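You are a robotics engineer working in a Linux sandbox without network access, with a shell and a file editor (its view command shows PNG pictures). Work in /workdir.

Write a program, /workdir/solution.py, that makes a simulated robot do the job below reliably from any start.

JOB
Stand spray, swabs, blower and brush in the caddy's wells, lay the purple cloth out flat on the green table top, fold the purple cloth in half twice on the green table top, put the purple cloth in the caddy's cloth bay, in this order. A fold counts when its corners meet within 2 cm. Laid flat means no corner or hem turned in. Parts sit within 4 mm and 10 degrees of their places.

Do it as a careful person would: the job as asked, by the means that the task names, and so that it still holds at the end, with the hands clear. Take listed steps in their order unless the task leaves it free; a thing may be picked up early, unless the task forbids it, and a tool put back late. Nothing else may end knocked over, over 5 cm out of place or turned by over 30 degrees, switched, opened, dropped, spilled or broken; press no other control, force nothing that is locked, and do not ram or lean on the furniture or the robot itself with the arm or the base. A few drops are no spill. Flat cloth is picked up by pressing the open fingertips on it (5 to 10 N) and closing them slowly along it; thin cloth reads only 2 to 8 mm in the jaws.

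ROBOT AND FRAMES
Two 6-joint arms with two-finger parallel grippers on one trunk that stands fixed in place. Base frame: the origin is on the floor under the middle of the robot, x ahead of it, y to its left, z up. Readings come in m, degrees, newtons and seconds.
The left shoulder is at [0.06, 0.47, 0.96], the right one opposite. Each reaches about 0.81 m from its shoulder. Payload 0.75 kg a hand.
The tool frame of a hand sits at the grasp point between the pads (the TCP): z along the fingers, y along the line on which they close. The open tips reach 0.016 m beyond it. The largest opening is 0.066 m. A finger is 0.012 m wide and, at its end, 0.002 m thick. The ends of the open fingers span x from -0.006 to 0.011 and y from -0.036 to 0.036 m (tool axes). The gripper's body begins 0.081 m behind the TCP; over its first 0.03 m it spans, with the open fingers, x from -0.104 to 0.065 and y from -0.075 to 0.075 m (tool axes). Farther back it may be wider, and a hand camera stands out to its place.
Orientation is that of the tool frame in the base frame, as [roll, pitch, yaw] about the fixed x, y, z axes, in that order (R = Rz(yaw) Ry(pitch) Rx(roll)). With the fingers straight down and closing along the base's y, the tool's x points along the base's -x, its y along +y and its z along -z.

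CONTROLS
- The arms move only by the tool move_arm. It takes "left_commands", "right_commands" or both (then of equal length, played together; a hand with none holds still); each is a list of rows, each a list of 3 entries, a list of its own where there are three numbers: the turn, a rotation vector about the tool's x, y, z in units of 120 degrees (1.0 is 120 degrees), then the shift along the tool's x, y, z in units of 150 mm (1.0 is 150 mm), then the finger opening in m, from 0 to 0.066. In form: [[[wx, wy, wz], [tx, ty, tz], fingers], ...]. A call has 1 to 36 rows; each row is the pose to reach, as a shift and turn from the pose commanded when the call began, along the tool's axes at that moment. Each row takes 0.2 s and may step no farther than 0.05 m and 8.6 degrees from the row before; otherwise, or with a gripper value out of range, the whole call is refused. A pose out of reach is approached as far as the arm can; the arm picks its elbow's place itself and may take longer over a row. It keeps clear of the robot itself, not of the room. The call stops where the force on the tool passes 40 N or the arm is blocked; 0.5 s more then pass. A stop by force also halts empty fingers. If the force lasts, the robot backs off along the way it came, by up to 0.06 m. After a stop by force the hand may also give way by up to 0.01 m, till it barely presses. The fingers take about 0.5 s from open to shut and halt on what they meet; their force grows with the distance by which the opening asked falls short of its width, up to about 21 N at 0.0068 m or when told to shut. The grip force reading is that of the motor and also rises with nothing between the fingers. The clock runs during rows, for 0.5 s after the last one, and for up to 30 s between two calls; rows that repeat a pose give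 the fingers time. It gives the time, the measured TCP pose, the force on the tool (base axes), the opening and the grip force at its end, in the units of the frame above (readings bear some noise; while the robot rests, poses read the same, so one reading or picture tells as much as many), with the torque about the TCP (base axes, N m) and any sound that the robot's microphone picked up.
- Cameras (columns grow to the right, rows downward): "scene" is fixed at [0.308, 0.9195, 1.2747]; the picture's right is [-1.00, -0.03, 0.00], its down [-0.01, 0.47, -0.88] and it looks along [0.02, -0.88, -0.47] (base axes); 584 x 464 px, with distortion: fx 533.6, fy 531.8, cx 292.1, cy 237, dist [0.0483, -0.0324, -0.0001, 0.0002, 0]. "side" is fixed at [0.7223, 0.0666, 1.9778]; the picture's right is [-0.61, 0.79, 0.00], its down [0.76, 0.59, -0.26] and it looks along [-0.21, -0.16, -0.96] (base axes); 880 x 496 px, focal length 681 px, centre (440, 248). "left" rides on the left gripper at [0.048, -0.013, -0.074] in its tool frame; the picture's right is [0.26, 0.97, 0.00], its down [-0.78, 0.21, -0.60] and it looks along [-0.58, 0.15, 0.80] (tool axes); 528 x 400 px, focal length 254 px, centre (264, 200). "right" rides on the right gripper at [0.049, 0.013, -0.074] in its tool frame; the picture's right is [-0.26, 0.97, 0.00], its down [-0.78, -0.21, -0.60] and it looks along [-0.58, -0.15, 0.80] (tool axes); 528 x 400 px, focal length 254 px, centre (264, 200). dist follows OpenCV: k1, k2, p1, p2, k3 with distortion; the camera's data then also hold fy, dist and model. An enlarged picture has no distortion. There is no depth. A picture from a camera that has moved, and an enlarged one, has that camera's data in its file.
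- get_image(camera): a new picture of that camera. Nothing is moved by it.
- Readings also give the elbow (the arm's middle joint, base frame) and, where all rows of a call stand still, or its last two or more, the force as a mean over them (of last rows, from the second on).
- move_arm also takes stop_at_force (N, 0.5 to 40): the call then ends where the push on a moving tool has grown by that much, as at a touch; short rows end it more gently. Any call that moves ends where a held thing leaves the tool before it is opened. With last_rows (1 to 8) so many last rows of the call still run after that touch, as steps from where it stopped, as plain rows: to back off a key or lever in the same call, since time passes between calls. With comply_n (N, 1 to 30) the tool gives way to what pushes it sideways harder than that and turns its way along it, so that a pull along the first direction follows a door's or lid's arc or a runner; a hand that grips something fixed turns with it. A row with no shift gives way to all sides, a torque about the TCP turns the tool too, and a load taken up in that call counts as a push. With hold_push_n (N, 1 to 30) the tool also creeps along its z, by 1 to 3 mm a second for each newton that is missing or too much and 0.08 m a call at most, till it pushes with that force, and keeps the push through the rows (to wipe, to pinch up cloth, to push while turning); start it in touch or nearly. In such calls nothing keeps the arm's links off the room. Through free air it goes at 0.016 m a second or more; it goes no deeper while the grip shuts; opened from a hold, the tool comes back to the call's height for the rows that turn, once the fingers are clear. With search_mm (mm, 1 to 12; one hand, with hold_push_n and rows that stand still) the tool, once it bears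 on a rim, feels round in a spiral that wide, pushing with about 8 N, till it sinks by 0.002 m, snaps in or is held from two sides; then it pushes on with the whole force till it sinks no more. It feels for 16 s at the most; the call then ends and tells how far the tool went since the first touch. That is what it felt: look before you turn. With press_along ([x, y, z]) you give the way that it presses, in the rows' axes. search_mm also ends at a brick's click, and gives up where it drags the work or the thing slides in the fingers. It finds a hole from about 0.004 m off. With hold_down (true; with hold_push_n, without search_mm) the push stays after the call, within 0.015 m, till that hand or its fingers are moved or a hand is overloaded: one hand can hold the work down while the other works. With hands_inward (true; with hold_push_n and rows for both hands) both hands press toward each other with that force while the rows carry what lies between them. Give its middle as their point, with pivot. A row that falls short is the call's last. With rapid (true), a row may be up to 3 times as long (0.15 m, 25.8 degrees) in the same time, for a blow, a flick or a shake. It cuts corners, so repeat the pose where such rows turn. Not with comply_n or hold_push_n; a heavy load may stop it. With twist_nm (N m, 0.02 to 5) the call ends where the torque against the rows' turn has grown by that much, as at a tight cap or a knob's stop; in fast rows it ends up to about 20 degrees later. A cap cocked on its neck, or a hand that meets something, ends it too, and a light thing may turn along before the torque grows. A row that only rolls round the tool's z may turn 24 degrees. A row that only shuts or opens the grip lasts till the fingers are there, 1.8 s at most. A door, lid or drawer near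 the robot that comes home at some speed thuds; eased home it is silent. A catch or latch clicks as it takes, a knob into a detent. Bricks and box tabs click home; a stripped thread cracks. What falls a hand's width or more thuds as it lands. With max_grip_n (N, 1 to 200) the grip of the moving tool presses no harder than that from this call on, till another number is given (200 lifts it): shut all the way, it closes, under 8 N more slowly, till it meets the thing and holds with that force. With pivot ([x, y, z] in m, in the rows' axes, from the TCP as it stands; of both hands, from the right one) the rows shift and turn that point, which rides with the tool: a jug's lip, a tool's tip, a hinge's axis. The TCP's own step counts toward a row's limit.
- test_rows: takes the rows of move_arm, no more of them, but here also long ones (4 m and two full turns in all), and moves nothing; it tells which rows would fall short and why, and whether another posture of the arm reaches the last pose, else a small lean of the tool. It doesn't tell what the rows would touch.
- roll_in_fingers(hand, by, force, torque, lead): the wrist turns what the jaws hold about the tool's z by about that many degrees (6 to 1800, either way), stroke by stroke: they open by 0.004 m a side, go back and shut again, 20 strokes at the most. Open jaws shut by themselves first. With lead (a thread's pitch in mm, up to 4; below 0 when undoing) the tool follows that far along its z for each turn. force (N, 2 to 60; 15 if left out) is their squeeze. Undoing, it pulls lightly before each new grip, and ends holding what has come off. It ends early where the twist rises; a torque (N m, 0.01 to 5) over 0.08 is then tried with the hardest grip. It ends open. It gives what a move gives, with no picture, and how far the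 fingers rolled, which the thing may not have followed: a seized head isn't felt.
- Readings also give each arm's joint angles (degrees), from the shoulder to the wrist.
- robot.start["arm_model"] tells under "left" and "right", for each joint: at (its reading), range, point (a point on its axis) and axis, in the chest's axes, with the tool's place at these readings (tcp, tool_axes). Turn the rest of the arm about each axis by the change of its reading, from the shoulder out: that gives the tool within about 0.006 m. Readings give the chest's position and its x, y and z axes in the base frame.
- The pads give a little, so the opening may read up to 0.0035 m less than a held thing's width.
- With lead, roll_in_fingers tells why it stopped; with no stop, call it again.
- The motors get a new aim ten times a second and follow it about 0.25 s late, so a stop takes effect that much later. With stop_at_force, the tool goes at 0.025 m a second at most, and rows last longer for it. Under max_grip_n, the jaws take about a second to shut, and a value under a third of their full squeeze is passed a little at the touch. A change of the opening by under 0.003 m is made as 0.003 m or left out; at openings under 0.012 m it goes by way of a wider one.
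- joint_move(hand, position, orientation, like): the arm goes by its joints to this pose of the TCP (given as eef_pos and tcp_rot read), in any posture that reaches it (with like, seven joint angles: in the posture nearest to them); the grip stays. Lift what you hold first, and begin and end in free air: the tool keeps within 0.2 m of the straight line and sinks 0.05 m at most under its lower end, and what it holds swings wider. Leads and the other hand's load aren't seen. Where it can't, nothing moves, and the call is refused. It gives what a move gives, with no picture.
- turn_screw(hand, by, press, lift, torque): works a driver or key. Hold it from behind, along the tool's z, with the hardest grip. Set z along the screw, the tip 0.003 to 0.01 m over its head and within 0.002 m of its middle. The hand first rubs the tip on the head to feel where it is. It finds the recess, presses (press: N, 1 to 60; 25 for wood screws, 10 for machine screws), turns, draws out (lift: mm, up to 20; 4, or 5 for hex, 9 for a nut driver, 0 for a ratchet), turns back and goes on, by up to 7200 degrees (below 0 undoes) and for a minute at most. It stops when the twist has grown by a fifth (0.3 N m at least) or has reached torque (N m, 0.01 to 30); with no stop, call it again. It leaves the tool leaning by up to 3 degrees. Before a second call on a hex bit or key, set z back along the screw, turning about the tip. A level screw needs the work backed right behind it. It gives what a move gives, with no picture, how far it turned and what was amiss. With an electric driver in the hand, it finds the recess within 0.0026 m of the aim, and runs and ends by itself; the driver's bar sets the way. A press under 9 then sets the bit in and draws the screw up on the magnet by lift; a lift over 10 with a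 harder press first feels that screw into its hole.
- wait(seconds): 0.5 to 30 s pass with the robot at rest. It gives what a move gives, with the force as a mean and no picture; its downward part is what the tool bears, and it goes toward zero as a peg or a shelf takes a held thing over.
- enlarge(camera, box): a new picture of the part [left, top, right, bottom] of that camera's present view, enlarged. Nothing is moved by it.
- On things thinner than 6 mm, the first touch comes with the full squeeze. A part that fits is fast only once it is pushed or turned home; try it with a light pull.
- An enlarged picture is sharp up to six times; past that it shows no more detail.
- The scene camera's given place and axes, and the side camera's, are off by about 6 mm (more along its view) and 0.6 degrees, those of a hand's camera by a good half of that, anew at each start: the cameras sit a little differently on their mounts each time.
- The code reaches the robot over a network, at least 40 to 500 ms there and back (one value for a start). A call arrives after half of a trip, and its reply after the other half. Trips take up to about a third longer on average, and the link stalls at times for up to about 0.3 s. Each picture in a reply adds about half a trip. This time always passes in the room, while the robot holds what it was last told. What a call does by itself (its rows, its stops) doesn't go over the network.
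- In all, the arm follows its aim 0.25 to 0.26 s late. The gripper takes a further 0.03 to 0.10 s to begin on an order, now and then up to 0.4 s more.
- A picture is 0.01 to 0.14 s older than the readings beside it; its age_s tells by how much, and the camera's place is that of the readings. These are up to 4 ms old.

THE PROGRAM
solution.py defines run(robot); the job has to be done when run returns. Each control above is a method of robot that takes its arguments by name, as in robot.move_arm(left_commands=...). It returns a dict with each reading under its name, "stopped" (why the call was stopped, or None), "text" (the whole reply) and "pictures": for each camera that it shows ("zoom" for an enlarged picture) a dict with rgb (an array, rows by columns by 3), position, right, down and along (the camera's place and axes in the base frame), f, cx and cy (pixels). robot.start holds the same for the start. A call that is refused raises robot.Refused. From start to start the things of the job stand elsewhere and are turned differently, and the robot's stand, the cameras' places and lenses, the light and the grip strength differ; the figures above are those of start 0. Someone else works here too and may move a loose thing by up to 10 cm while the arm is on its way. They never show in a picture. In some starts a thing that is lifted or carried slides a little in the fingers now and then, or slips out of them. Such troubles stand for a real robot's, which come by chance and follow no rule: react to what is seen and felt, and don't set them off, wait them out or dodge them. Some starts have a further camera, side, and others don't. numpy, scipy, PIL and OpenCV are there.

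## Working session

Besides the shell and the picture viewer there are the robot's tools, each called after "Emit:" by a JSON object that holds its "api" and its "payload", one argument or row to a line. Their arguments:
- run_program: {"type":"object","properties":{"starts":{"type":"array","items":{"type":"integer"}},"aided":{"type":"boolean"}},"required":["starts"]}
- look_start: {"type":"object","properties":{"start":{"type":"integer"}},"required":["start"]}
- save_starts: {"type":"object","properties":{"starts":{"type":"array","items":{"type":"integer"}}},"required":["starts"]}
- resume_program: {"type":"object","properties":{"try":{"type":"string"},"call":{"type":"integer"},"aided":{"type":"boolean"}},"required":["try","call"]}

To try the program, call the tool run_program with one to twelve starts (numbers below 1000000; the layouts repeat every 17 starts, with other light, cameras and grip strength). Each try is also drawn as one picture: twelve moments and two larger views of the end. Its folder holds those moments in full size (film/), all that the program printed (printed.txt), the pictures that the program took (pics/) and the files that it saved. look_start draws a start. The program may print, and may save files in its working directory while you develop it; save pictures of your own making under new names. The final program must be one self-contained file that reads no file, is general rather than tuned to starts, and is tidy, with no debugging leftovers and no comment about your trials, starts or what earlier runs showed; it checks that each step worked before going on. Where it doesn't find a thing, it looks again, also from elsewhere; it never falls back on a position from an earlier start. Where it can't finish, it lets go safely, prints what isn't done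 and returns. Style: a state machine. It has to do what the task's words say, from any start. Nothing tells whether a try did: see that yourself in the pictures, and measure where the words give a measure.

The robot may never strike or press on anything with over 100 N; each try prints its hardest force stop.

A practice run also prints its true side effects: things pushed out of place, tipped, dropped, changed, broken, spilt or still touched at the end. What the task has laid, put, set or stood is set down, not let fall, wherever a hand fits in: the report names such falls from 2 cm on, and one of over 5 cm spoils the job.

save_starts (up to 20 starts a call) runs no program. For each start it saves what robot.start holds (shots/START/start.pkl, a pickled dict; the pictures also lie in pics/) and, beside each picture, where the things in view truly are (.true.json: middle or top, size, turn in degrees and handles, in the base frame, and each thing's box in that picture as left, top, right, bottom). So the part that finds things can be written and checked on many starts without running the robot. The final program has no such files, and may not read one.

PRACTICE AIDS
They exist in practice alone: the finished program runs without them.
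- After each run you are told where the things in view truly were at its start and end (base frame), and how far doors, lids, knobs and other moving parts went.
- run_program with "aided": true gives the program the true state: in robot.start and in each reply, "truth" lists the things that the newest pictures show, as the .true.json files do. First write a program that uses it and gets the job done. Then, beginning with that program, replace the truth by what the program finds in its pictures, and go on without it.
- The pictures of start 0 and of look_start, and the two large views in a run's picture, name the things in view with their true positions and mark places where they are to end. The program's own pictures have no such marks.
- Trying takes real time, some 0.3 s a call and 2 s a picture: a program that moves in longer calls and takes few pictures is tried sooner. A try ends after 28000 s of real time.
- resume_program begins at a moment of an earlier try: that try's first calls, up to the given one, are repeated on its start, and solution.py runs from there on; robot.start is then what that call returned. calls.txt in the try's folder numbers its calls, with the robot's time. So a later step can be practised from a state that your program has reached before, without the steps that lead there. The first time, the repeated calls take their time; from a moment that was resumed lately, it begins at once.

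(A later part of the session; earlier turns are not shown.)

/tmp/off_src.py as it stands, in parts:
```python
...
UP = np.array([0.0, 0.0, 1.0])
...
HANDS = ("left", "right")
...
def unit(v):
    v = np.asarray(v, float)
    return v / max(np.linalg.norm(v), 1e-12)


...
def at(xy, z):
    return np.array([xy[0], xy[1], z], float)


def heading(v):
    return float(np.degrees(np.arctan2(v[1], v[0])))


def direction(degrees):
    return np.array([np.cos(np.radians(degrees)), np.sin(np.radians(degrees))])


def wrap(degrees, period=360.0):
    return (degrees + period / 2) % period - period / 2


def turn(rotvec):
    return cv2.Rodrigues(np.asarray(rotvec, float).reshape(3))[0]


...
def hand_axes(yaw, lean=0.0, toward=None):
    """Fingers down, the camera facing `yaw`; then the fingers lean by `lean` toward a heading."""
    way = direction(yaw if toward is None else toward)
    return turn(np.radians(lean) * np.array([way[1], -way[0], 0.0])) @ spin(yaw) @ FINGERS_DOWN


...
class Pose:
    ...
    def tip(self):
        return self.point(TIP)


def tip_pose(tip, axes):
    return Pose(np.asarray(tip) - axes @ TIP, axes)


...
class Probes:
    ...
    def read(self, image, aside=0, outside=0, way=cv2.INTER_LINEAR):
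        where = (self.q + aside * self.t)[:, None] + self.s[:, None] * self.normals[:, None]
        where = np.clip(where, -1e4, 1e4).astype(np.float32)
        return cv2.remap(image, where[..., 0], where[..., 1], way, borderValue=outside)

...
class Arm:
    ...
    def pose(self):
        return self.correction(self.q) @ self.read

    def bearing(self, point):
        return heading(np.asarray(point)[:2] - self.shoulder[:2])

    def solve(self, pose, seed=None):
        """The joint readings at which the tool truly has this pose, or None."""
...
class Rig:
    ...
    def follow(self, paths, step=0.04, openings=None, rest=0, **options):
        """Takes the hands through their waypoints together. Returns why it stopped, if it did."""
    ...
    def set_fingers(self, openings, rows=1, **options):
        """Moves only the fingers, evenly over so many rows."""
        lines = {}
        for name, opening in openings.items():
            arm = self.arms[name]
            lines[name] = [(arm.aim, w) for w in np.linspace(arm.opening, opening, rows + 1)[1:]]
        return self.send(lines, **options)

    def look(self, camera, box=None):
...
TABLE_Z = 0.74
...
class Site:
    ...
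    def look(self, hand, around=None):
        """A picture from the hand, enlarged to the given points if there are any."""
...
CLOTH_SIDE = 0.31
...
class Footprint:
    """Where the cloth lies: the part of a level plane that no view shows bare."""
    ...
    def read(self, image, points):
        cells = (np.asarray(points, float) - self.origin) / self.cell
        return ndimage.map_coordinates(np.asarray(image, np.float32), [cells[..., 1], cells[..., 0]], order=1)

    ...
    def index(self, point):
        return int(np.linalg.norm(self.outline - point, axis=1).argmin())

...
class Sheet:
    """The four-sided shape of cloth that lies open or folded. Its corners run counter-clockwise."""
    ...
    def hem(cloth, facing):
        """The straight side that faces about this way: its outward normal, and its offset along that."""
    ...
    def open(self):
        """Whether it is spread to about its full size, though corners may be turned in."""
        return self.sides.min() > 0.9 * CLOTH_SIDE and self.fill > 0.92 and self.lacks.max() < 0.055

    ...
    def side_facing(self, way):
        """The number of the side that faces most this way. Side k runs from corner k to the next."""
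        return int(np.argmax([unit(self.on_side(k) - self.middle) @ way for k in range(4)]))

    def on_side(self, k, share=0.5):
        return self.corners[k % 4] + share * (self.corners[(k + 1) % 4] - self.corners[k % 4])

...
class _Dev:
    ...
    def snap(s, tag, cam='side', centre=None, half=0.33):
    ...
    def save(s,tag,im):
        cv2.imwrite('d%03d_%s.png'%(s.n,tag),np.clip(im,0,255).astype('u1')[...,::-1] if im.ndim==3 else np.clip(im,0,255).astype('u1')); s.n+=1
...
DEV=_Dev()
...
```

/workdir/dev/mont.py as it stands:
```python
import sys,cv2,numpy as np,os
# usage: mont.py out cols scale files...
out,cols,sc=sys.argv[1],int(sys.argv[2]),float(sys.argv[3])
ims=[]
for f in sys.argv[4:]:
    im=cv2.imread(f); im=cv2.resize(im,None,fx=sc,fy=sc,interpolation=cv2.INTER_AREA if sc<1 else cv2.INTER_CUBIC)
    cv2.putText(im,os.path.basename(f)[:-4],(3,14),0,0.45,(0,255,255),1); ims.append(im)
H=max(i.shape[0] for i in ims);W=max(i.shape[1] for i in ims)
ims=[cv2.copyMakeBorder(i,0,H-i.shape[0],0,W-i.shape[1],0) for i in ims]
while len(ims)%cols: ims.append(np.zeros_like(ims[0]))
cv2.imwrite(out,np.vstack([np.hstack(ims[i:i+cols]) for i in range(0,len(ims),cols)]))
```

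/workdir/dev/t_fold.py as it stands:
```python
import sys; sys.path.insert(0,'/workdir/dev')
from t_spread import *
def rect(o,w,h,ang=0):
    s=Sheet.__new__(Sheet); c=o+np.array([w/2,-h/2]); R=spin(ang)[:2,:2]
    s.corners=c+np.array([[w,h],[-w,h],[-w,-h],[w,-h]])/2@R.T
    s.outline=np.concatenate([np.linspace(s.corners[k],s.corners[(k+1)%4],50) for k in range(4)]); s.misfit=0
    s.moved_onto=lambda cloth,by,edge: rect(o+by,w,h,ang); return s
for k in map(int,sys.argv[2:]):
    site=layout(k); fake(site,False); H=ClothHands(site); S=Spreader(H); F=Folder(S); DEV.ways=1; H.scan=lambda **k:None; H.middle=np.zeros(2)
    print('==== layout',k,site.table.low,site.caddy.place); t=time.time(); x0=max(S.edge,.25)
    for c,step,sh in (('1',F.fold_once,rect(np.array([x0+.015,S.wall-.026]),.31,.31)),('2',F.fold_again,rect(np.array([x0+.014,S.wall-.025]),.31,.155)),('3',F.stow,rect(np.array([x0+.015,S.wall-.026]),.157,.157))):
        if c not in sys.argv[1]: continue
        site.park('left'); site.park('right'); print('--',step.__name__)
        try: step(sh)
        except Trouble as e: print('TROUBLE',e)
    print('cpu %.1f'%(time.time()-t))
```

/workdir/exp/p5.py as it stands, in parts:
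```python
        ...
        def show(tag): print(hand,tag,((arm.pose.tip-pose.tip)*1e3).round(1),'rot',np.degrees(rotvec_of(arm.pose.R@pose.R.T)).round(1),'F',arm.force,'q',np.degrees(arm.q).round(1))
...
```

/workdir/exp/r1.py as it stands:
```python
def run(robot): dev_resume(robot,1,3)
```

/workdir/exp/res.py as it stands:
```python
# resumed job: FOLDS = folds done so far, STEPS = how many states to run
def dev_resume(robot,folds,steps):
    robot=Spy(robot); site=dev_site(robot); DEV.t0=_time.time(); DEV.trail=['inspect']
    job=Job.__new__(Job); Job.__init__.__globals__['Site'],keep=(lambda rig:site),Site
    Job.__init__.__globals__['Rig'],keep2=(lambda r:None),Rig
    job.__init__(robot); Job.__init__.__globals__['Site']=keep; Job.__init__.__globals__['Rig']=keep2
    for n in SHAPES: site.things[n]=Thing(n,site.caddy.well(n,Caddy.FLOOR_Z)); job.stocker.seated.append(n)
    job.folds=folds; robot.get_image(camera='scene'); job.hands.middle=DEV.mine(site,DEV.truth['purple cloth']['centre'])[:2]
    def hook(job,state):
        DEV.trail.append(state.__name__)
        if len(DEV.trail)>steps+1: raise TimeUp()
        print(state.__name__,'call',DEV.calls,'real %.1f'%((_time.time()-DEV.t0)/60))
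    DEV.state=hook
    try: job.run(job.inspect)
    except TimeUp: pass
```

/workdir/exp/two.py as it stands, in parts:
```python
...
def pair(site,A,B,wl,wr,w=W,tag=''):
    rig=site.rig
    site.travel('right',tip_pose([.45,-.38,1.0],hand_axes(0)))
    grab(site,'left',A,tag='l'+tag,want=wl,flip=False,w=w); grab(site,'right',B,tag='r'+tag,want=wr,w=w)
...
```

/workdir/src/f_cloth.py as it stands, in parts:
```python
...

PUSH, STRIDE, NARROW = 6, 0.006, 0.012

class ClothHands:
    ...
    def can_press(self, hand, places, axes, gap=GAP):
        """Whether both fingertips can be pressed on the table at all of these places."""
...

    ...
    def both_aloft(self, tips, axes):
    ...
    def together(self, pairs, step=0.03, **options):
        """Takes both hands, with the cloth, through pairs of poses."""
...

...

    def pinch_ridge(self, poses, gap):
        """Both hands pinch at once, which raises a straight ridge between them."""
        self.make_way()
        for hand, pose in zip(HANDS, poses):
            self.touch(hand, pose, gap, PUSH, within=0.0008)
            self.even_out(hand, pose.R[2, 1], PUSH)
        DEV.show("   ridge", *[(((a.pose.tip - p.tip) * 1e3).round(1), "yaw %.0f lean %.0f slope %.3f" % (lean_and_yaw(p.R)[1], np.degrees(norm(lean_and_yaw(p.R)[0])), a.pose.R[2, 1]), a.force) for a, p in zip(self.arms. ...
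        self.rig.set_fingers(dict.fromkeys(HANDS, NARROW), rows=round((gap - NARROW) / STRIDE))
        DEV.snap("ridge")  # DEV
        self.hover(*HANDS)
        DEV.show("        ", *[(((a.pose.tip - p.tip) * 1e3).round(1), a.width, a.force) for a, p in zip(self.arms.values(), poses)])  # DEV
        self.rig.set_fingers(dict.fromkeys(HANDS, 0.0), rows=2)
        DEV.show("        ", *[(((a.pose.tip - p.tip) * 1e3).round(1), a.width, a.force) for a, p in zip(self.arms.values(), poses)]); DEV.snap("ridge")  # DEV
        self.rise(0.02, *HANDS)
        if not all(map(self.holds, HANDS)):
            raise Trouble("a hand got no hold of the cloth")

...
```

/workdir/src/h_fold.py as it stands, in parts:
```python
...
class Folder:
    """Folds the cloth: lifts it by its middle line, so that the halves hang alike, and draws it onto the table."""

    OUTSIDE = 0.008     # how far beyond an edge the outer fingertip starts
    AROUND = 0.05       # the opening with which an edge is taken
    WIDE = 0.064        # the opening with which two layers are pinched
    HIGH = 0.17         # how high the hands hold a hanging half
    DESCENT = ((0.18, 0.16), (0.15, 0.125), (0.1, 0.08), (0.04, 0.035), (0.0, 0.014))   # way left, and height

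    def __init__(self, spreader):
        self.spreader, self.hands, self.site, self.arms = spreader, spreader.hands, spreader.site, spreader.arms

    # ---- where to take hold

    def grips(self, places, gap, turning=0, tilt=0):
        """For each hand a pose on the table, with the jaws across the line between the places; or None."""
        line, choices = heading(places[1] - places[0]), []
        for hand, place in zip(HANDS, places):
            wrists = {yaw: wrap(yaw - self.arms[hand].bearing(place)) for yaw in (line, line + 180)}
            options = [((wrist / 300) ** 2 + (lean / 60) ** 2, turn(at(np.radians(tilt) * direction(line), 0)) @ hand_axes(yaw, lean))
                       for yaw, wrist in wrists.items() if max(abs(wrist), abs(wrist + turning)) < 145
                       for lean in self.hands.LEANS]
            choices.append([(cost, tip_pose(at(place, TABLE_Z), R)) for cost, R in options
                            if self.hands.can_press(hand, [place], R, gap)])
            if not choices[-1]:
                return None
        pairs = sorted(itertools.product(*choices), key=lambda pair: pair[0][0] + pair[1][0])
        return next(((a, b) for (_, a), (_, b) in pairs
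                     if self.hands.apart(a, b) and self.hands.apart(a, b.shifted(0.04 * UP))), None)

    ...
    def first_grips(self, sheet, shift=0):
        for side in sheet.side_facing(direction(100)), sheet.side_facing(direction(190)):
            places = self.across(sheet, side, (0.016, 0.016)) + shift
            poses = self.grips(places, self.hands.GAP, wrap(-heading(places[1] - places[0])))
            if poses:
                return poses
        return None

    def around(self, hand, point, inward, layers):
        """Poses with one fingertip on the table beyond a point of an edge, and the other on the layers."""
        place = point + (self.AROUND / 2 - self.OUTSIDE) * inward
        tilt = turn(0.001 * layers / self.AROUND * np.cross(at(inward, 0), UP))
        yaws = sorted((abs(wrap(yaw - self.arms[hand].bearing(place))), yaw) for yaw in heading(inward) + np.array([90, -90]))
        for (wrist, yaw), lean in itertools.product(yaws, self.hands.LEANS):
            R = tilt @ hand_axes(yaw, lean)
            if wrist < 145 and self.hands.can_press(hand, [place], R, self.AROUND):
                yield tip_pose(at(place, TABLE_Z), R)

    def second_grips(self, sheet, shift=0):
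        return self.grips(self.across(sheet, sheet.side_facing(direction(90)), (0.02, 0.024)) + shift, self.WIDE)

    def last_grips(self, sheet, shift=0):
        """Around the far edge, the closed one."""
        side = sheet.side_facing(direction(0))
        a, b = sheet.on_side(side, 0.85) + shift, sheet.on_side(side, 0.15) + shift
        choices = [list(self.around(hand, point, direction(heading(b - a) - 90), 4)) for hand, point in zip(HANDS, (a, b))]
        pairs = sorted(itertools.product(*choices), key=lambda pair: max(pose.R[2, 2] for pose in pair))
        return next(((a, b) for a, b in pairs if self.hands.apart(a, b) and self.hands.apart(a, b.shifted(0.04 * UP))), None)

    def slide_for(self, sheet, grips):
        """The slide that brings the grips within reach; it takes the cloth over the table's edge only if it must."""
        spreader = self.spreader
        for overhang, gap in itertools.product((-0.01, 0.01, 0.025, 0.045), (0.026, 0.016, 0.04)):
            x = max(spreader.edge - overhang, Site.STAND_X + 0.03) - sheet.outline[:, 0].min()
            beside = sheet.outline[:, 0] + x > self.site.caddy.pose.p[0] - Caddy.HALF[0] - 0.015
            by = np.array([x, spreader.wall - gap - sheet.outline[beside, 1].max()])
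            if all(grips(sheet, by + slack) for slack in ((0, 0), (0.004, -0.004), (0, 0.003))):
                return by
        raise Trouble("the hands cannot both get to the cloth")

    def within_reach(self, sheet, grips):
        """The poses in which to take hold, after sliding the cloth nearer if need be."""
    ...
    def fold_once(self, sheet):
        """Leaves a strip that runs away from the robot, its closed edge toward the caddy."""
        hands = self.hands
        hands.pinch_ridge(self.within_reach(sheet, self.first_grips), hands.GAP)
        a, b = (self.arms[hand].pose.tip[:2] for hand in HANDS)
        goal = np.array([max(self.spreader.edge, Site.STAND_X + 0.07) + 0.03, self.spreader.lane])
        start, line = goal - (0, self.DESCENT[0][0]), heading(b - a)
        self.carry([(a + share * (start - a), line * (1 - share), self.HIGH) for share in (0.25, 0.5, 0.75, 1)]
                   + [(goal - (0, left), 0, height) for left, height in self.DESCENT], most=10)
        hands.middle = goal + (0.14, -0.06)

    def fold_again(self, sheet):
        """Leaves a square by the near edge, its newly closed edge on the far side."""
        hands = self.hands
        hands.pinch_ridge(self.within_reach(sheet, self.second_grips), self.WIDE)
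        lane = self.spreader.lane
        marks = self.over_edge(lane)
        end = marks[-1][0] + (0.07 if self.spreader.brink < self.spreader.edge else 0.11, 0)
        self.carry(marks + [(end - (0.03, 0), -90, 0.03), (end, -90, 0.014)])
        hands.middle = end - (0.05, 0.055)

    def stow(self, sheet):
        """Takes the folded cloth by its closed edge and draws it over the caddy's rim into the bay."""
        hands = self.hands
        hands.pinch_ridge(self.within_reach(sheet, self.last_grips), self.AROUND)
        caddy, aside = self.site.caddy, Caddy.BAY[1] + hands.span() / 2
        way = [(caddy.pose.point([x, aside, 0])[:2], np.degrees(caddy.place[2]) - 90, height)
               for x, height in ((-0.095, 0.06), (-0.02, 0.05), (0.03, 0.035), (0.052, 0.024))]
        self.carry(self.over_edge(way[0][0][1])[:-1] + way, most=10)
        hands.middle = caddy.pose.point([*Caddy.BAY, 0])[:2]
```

Emit:
{"api": "resume_program", "payload": {
  "try": "051_start11",
  "call": 246,
  "aided": true
}}

```text
start 11: the program ran to its end; ended at 524 s after 43 calls; force stops 0; side effects: none; picture: runs/066_start11/film.png
truly, at the start (base frame, m): blue spray bottle middle [0.338, 0.325, 0.79], turned -48.0 degrees; white swab pot middle [0.332, 0.181, 0.777], turned 66.0 degrees; red dust blower middle [0.379, -0.07, 0.794], turned -85.0 degrees; dusting brush middle [0.318, 0.401, 0.793], turned 159.0 degrees; purple cloth middle [0.555, -0.207, 0.755], its own corners [[0.555, -0.087, 0.741], [0.498, -0.162, 0.741], [0.531, -0.348, 0.745], [0.63, -0.185, 0.741]], 26% lying open; green table top top [0.536, -0.108, 0.74], turned 90.0 degrees; caddy's cloth bay top [0.5, 0.126, 0.744], turned -90.0 degrees; yellow cleaning caddy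 middle [0.5, 0.19, 0.753], turned -90.0 degrees
truly, at the end (base frame, m): blue spray bottle middle [0.578, 0.324, 0.794], turned -112.0 degrees; white swab pot middle [0.528, 0.324, 0.781], turned 91.0 degrees; red dust blower middle [0.471, 0.324, 0.798], turned -46.0 degrees; dusting brush middle [0.422, 0.324, 0.797], turned 151.0 degrees; purple cloth middle [0.377, -0.086, 0.743], its own corners [[0.287, -0.15, 0.742], [0.327, -0.169, 0.741], [0.302, -0.162, 0.741], [0.288, -0.146, 0.741]], 28% lying open; green table top top [0.536, -0.108, 0.74], turned 90.0 degrees; caddy's cloth bay top [0.501, 0.125, 0.744], turned -90.0 degrees; yellow cleaning caddy middle [0.501, 0.19, 0.753], turned -90.0 degrees
inspect call 2 real 0.0
   scan d000 area 0.51  open 0.5 [[304, -166, 2], [611, -150, 2], [624, -147, 1], [306, -163, 1]]
     sheet [152, 316, 155, 317] fill 1.01 lacks [3, -1, 0, 1] raised [1, 2, 2, 2] at [311, -164] pairs [4, 13, 305, 307, 318, 321]
fold call 10 real 0.3
      miss left [-0.6 -1.1  1.4] -0.001
      miss right [ 2.3 -0.9  1.5] 0.001
      miss right [1.  1.3 1.6] 0.008
      miss right [-0.5  0.  -0.6] 0.002
   ridge (array([ 2.6, -1. ,  6. ]), 'yaw -88 lean 30 slope 0.002', array([ 3.1, -1.2,  8.5])) (array([3.3, 1.8, 6.5]), 'yaw 92 lean 30 slope -0.003', array([-5.4, -2.8,  9.2]))
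  snap 1 ridge [[0.328, -0.164, 0.742], [0.588, -0.15, 0.742], [0.601, -0.149, 0.741], [0.33, -0.161, 0.741]] 0.42 0.767 {}
      hover [-2.3  2.8  0.3] [-2.2 -1.3  0.8]
      hover [-1.5  2.   2.7] [-0.8 -1.   2.6]
         (array([-0.4, -0.8,  9. ]), 0.0124, array([-8.2,  8.7,  2.3])) (array([2.7, 1.4, 9. ]), 0.011, array([-6.7, -3.6,  0.9]))
   !! move_arm stopped in row 1 (right hand): the held thing left the tool; the commanded pose is now the measured one []
         (array([-1. , -0.5,  8.8]), 0.0064, array([-0.9,  0.5,  0.2])) (array([3.1, 1.8, 9.5]), 0.0054, array([-1.1, -0.5,  1. ]))
  snap 2 ridge [[0.324, -0.156, 0.742], [0.583, -0.156, 0.742], [0.601, -0.153, 0.741], [0.326, -0.153, 0.741]] 0.42 0.77 {}
  snap 3 up [[0.445, -0.15, 0.758], [0.47, -0.17, 0.793], [0.465, -0.163, 0.766], [0.45, -0.144, 0.758]] 0.06 0.928 {}
   widths [0.0025, 0.0025]
  snap 4 down [[0.287, -0.15, 0.742], [0.327, -0.169, 0.741], [0.302, -0.162, 0.741], [0.288, -0.146, 0.741]] 0.23 0.79 {}
inspect call 35 real 3.6
   scan d005 area 0.28  open 0.28 [[285, -148, 2], [325, -167, 1], [300, -160, 1], [286, -144, 1]]
     sheet [157, 173, 172, 159] fill 0.99 lacks [4, 2, 14, 2] raised [6, 1, 2, 3] at [291, -164] pairs [4, 19, 21, 26, 44, 45]
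```

```bash
cd /workdir
cp src/h_fold.py /tmp/h_fold_midline.py; python3 - <<'E'
p='src/f_cloth.py'; s=open(p).read()
s=s.replace("PUSH, STRIDE, NARROW = 6, 0.006, 0.012","PUSH, STRIDE, NARROW = 8, 0.007, 0.015")
s=s.replace("def pinch_ridge(self, poses, gap):","def pinch_ridge(self, poses, gap, within=0.002):").replace("within=0.0008)","within)")
open(p,'w').write(s)
p='src/h_fold.py'; s=open(p).read()
a=s.index('    def around(self'); b=s.index('    def slide_for(self')
s=s[:a]+'''    def around(self, hand, point, inward, layers):
        """Poses with one fingertip on the table beyond a point of an edge, and the other on the layers."""
        place = point + (self.BITE - self.AROUND / 2) * inward
        tilt = turn(0.001 * layers / self.AROUND * np.cross(at(inward, 0), UP))
        for yaw, lean in itertools.product(heading(inward) + np.array([90, -90]), self.hands.LEANS):
            R, wrist = tilt @ hand_axes(yaw, lean), wrap(yaw - self.arms[hand].bearing(place))
            if abs(wrist) < 145 and self.hands.can_press(hand, [place], R, self.AROUND):
                yield (wrist / 300) ** 2 + (lean / 60) ** 2, tip_pose(at(place, TABLE_Z), R)

    def edge_grips(self, sheet, shift=0):
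        """For each hand a pose around the near edge of the folded cloth, by its corners; or None."""
        side = sheet.side_facing(direction(180))
        a, b = self.across_edge(sheet, side) + shift
        layers = 2 if sheet.sides.max() > 0.75 * CLOTH_SIDE else 4
        return self.best_pair([list(self.around(hand, point, direction(heading(b - a) + 90), layers))
                               for hand, point in zip(HANDS, (a, b))])

    def across_edge(self, sheet, side):
        share = self.INSET / sheet.sides[side]
        return np.array([sheet.on_side(side, share), sheet.on_side(side, 1 - share)])

'''+s[b:]
s=s.replace('''        pairs = sorted(itertools.product(*choices), key=lambda pair: pair[0][0] + pair[1][0])
        return next(((a, b) for (_, a), (_, b) in pairs
''','''        return self.best_pair(choices)

    def best_pair(self, choices):
        """Of each hand's choices of (cost, pose), the cheapest two that keep the hands apart; or None."""
        pairs = sorted(itertools.product(*choices), key=lambda pair: pair[0][0] + pair[1][0])
        return next(((a, b) for (_, a), (_, b) in pairs
''')
s=s.replace("    OUTSIDE = 0.008     # how far beyond an edge the outer fingertip starts\n","    BITE = 0.036        # how far within an edge the inner fingertip starts\n    INSET = 0.018       # how far from its ends an edge is taken\n")
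s=s.replace("AROUND = 0.05  ","AROUND = 0.046 ").replace("    WIDE = 0.064        # the opening with which two layers are pinched\n","")
s=s.replace('''            if poses:
                return poses
            by = self.slide_for''','''            if poses:
                return sheet, poses
            by = self.slide_for''')
s=s.replace("hands.pinch_ridge(self.within_reach(sheet, self.first_grips), hands.GAP)","hands.pinch_ridge(self.within_reach(sheet, self.first_grips)[1], hands.GAP, within=0.001)")
s=s.replace("hands.pinch_ridge(self.within_reach(sheet, self.last_grips), self.AROUND)","hands.pinch_ridge(self.within_reach(sheet, self.edge_grips)[1], self.AROUND)")
a=s.index('    def fold_again(self'); b=s.index('    def stow(self')
s=s[:a]+'''    def far_corner(self, guess, along):
        """The strip's open corner, as the right hand sees it from over the strip."""
        cloth = Footprint([self.site.look("right")], guess - 0.01 * along, 0.07)
        DEV.foot("corner", cloth, self.site); DEV.save("view", cloth.views[0].rgb)  # DEV
        if not cloth.found:
            return guess
        (a, p), (b, q) = (Sheet.hem(cloth, heading(along) - aside) for aside in (0, 90))
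        return np.linalg.solve([a, b], [p, q])

    def fold_again(self, sheet):
        """Lifts the strip's near end, draws the far end within reach and lays the one on the other."""
        hands = self.hands
        sheet, poses = self.within_reach(sheet, self.edge_grips)
        side = sheet.side_facing(direction(180))
        start, along = sheet.on_side(side + 1, 0), unit(sheet.on_side(side + 2) - sheet.on_side(side))
        half = sheet.sides[(side + 1) % 4] / 2
        hands.pinch_ridge(poses, self.AROUND)
        aside = [pose.tip[:2] - start - (self.BITE - self.AROUND / 2) * along for pose in poses]
        axes, radius = [arm.pose.R for arm in self.arms.values()], half - self.BITE

        def over(corner, ahead, height):
            return hands.both_aloft([at(corner + offset + ahead * along, TABLE_Z + height) for offset in aside], axes)

        way = [over(start, 0.015, 0.05), over(start, -0.01, 0.11), over(start, -0.03, radius), over(start, 0.02, radius)]
        DEV.way(self, way)  # DEV
        hands.together(way)
        goal = self.far_corner(start + (half + 0.02) * along, along)
        DEV.snap("up", "scene"); DEV.show("   corner", goal, goal - start, [a.width for a in self.arms.values()])  # DEV
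        arc = [over(goal, radius * share - half, radius * rise) for share, rise in ((0.4, 0.8), (0.7, 0.52), (0.9, 0.25))]
        end = over(goal, -self.BITE, 0.012)
        DEV.way(self, arc + [end])  # DEV
        hands.together(arc[:2])
        for arm in self.arms.values():
            arm.aim = arm.read
        hands.together([arc[2], end])
        DEV.snap("down", "scene"); DEV.show("   placed", *[((a.pose.tip - p.tip) * 1e3).round(1) for a, p in zip(self.arms.values(), end)])  # DEV
        self.site.rig.set_fingers(dict.fromkeys(HANDS, 0.02), rows=2)
        DEV.snap("open", "scene")  # DEV
        self.site.rig.follow({hand: poses for hand, *poses in zip(HANDS, over(goal, -0.01, 0.03), over(goal, -0.01, 0.09))}, 0.02)
        hands.middle = goal - half / 2 * along + np.mean(aside, 0)

'''+s[b:]
s=s.replace("((-0.095, 0.06), (-0.02, 0.05), (0.03, 0.035), (0.052, 0.024))","((-0.095, 0.06), (-0.02, 0.05), (0.025, 0.035), (0.044, 0.024))")
open(p,'w').write(s)
E
python3 build.py --state exp/res.py exp/r1.py; sed -i 's/^    site=layout(k); fake(site,False); H=ClothHands(site); S=Spreader(H); F=Folder(S);/    site=layout(k); fake(site,False); H=ClothHands(site); S=Spreader(H); F=Folder(S); F.far_corner=lambda g,a:g;/' dev/t_fold.py;  python3 dev/t_fold.py 2 0 3 8 14 2>&1 | grep -v "hover\|^         (\|miss" | cut -c1-200 | tail -60
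```

```text
built 2785 lines
==== layout 0 [ 0.328 -0.648] [ 0.5544  0.1884 -0.0004]
-- fold_again
Traceback (most recent call last):
  File "/workdir/dev/t_fold.py", line 14, in <module>
    try: step(sh)
         ~~~~^^^^
  File "/tmp/off_src.py", line 2438, in fold_again
    sheet, poses = self.within_reach(sheet, self.edge_grips)
                   ~~~~~~~~~~~~~~~~~^^^^^^^^^^^^^^^^^^^^^^^^
  File "/tmp/off_src.py", line 2375, in within_reach
    poses = grips(sheet)
  File "/tmp/off_src.py", line 2352, in edge_grips
    a, b = self.across_edge(sheet, side) + shift
           ~~~~~~~~~~~~~~~~^^^^^^^^^^^^^
  File "/tmp/off_src.py", line 2358, in across_edge
    share = self.INSET / sheet.sides[side]
                         ^^^^^^^^^^^
AttributeError: 'Sheet' object has no attribute 'sides'
```

```bash
cd /workdir; sed -i 's/s.misfit=0$/s.misfit=0; s.sides=np.linalg.norm(np.roll(s.corners,-1,0)-s.corners,axis=1)/; s/rect(np.array(\[x0+.014,S.wall-.025\]),.31,.155)/rect(np.array([x0+.022,S.wall-.025]),.31,.155)/; s/rect(np.array(\[x0+.015,S.wall-.026\]),.157,.157)/rect(np.array([x0+.035,S.wall-.026]),.157,.157)/' dev/t_fold.py; python3 dev/t_fold.py 2 0 3 8 14 2>&1 | grep -v "hover\|^         (\|miss\|placed" | cut -c1-200 | tail -60
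```

```text
==== layout 0 [ 0.328 -0.648] [ 0.5544  0.1884 -0.0004]
-- fold_again
   ridge (array([ 0.7, -1.1, 10.8]), 'yaw -91 lean 30 slope 0.043', array([-0.4,  0.1,  0.6])) (array([1.2, 1.2, 8. ]), 'yaw -90 lean 10 slope 0.043', array([ 0.1, -0.9, -0.2]))
      [372 -25  50] y -91 l 30  [ 372 -144   50] y -90 l 10  
      [347 -25 110] y -91 l 30  [ 347 -144  110] y -90 l 10  
      [327 -25 119] y -91 l 30  [ 327 -144  119] y -90 l 10  
      [377 -25 119] y -91 l 30  [ 377 -144  119] y -90 l 10  
   corner [ 0.532  -0.1616] [0.175 0.   ] [0.0025, 0.0025]
      [425 -25  95] y -91 l 30  [ 425 -144   95] y -90 l 10  
      [460 -25  62] y -91 l 30  [ 460 -144   62] y -90 l 10  
      [484 -25  30] y -91 l 30  [ 484 -144   30] y -90 l 10  
      [496 -25  12] y -91 l 30  [ 496 -144   12] y -90 l 10  
cpu 0.4
==== layout 3 [ 0.276 -0.644] [ 0.4977  0.1925 -0.001 ]
-- fold_again
   ridge (array([ 0.7, -1.3, 10.7]), 'yaw -91 lean 30 slope 0.043', array([0.2, 0.2, 1. ])) (array([1.1, 1.4, 8. ]), 'yaw -90 lean 10 slope 0.043', array([-0.3, -1.1,  0.2]))
      [320 -21  50] y -91 l 30  [ 320 -140   50] y -90 l 10  
      [295 -21 110] y -91 l 30  [ 295 -140  110] y -90 l 10  
      [275 -21 119] y -91 l 30  [ 275 -140  119] y -90 l 10  
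      [325 -21 119] y -91 l 30  [ 325 -140  119] y -90 l 10  
   corner [ 0.48   -0.1576] [0.175 0.   ] [0.0025, 0.0025]
      [373 -21  95] y -91 l 30  [ 373 -140   95] y -90 l 10  
      [408 -21  62] y -91 l 30  [ 408 -140   62] y -90 l 10  
      [432 -21  30] y -91 l 30  [ 432 -140   30] y -90 l 10  
      [444 -21  12] y -91 l 30  [ 444 -140   12] y -90 l 10  
cpu 0.4
==== layout 8 [ 0.32  -0.704] [0.5479 0.1485 0.0417]
-- fold_again
   ridge (array([ 0.6, -1.1, 10.8]), 'yaw -91 lean 30 slope 0.044', array([-0.5, -0.5, -0.2])) (array([1.3, 1.2, 8. ]), 'yaw -90 lean 10 slope 0.043', array([ 0.1, -0.3, -0.1]))
      [364 -69  50] y -91 l 30  [ 364 -188   50] y -90 l 10  
      [339 -69 110] y -91 l 30  [ 339 -188  110] y -90 l 10  
      [319 -69 119] y -91 l 30  [ 319 -188  119] y -90 l 10  
      [369 -69 119] y -91 l 30  [ 369 -188  119] y -90 l 10  
   corner [ 0.524  -0.2057] [0.175 0.   ] [0.0025, 0.0025]
      [417 -69  95] y -91 l 30  [ 417 -188   95] y -90 l 10  
      [452 -69  62] y -91 l 30  [ 452 -188   62] y -90 l 10  
      [476 -69  30] y -91 l 33  [ 476 -188   30] y -90 l 10  
      [488 -69  12] y -92 l 37  [ 488 -188   12] y -90 l 10  
cpu 0.4
==== layout 14 [ 0.178 -0.648] [0.4035 0.1904 0.0035]
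-- fold_again
   ridge (array([ 0.6, -1.3, 10.7]), 'yaw -91 lean 30 slope 0.043', array([ 0.7, -0.4,  0.3])) (array([ 1.1,  1.6, 10.5]), 'yaw 91 lean 30 slope -0.043', array([ 0.1, -0.3,  0.4]))
      [287 -23  50] y -91 l 30  [ 287 -142   50] y  91 l 30  
      [262 -23 110] y -91 l 30  [ 262 -142  110] y  91 l 30  
      [242 -23 119] y -91 l 30  [ 242 -142  119] y  91 l 30  
      [292 -23 119] y -91 l 30  [ 292 -142  119] y  91 l 30  
   corner [ 0.447 -0.16 ] [0.175 0.   ] [0.0025, 0.0025]
      [340 -23  95] y -91 l 30  [ 340 -142   95] y  91 l 30  
      [375 -23  62] y -91 l 30  [ 375 -142   62] y  91 l 30  
      [399 -23  30] y -91 l 30  [ 399 -142   30] y  91 l 30  
      [411 -23  12] y -91 l 30  [ 411 -142   12] y  91 l 30  
cpu 0.4
```

Emit:
{"api": "resume_program", "payload": {
  "try": "051_start11",
  "call": 246,
  "aided": true
}}

```text
start 11: the program ran to its end; ended at 515 s after 44 calls; force stops 0; side effects: none; picture: runs/067_start11/film.png
truly, at the start (base frame, m): blue spray bottle middle [0.338, 0.325, 0.79], turned -48.0 degrees; white swab pot middle [0.332, 0.181, 0.777], turned 66.0 degrees; red dust blower middle [0.379, -0.07, 0.794], turned -85.0 degrees; dusting brush middle [0.318, 0.401, 0.793], turned 159.0 degrees; purple cloth middle [0.555, -0.207, 0.755], its own corners [[0.555, -0.087, 0.741], [0.498, -0.162, 0.741], [0.531, -0.348, 0.745], [0.63, -0.185, 0.741]], 26% lying open; green table top top [0.536, -0.108, 0.74], turned 90.0 degrees; caddy's cloth bay top [0.5, 0.126, 0.744], turned -90.0 degrees; yellow cleaning caddy middle [0.5, 0.19, 0.753], turned -90.0 degrees
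truly, at the end (base frame, m): blue spray bottle middle [0.578, 0.324, 0.794], turned -112.0 degrees; white swab pot middle [0.528, 0.324, 0.781], turned 91.0 degrees; red dust blower middle [0.471, 0.324, 0.798], turned -46.0 degrees; dusting brush middle [0.422, 0.324, 0.797], turned 151.0 degrees; purple cloth middle [0.43, -0.091, 0.746], its own corners [[0.505, -0.173, 0.746], [0.495, -0.172, 0.742], [0.512, -0.17, 0.741], [0.38, -0.071, 0.77]], 27% lying open; green table top top [0.536, -0.108, 0.74], turned 90.0 degrees; caddy's cloth bay top [0.501, 0.125, 0.744], turned -90.0 degrees; yellow cleaning caddy middle [0.501, 0.19, 0.753], turned -90.0 degrees
inspect call 2 real 0.0
   scan d000 area 0.51  open 0.5 [[304, -166, 2], [611, -150, 2], [624, -147, 1], [306, -163, 1]]
     sheet [152, 316, 155, 317] fill 1.01 lacks [2, -1, 0, 1] raised [1, 2, 2, 2] at [311, -164] pairs [4, 13, 305, 307, 318, 321]
fold call 10 real 0.3
      miss left [-0.6 -2.8  1.7] -0.004
      miss right [ 0.9  0.1 -0.1] 0.003
   ridge (array([ 2.3, -0.2,  6.6]), 'yaw -88 lean 30 slope 0.045', array([-1.6,  6.4, 11.9])) (array([-0.9, -0.6,  3.2]), 'yaw -88 lean 10 slope 0.046', array([-1.4, -1.4, 12.8]))
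   !! move_arm stopped in row 3 (left hand): the held thing left the tool; the commanded pose is now the measured one []
  snap 1 ridge [[0.311, -0.16, 0.753], [0.598, -0.156, 0.742], [0.611, -0.155, 0.741], [0.312, -0.16, 0.742]] 0.48 0.754 {}
      hover [0.  1.3 1. ] [1.2 0.8 3.7]
      hover [ 1.6 -0.2  3.5] [1.1 2.  4.3]
         (array([-0.1, -2.1, 10.4]), 0.015, array([-1.2,  1.7, -3.9])) (array([0.1, 2.3, 7.5]), 0.0159, array([0.7, 0.1, 0. ]))
         (array([-0.2, -4. , 11.9]), 0.0029, array([-0.1, -1.2, -0.2])) (array([0.8, 2.6, 8. ]), 0.0021, array([ 1.1,  1.2, -0.5]))
  snap 2 ridge [[0.323, -0.156, 0.759], [0.596, -0.155, 0.742], [0.609, -0.153, 0.741], [0.316, -0.154, 0.744]] 0.46 0.762 {}
  snap 5 up [[0.328, -0.158, 0.881], [0.495, -0.172, 0.742], [0.512, -0.17, 0.741], [0.308, -0.052, 0.772]] 0.33 0.884 {}
   corner [ 0.5139 -0.169 ] [ 0.2031 -0.0052] [0.0029, 0.0021]
  snap 6 down [[0.477, -0.166, 0.762], [0.495, -0.173, 0.742], [0.512, -0.17, 0.741], [0.382, -0.069, 0.77]] 0.26 0.77 {}
   placed [ 0.1 -3.9  3.3] [ 0.6  0.5 -0.1]
  snap 7 open [[0.487, -0.17, 0.758], [0.495, -0.173, 0.742], [0.512, -0.17, 0.741], [0.38, -0.07, 0.77]] 0.27 0.77 {}
inspect call 35 real 2.9
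   scan d008 area 0.27  open 0.27 [[503, -170, 6], [493, -169, 2], [510, -167, 1], [378, -69, 30]]
     sheet [156, 160, 170, 155] fill 1.00 lacks [-1, 7, 5, 7] raised [3, 4, 4, 2] at [343, -159] pairs [9, 11, 17, 156, 163, 168]
```

```bash
cd /workdir; python3 dev/mont.py dev/m.png 4 1 $(ls -d runs/* | tail -1)/d0*.png
```

```text
(no output)
```

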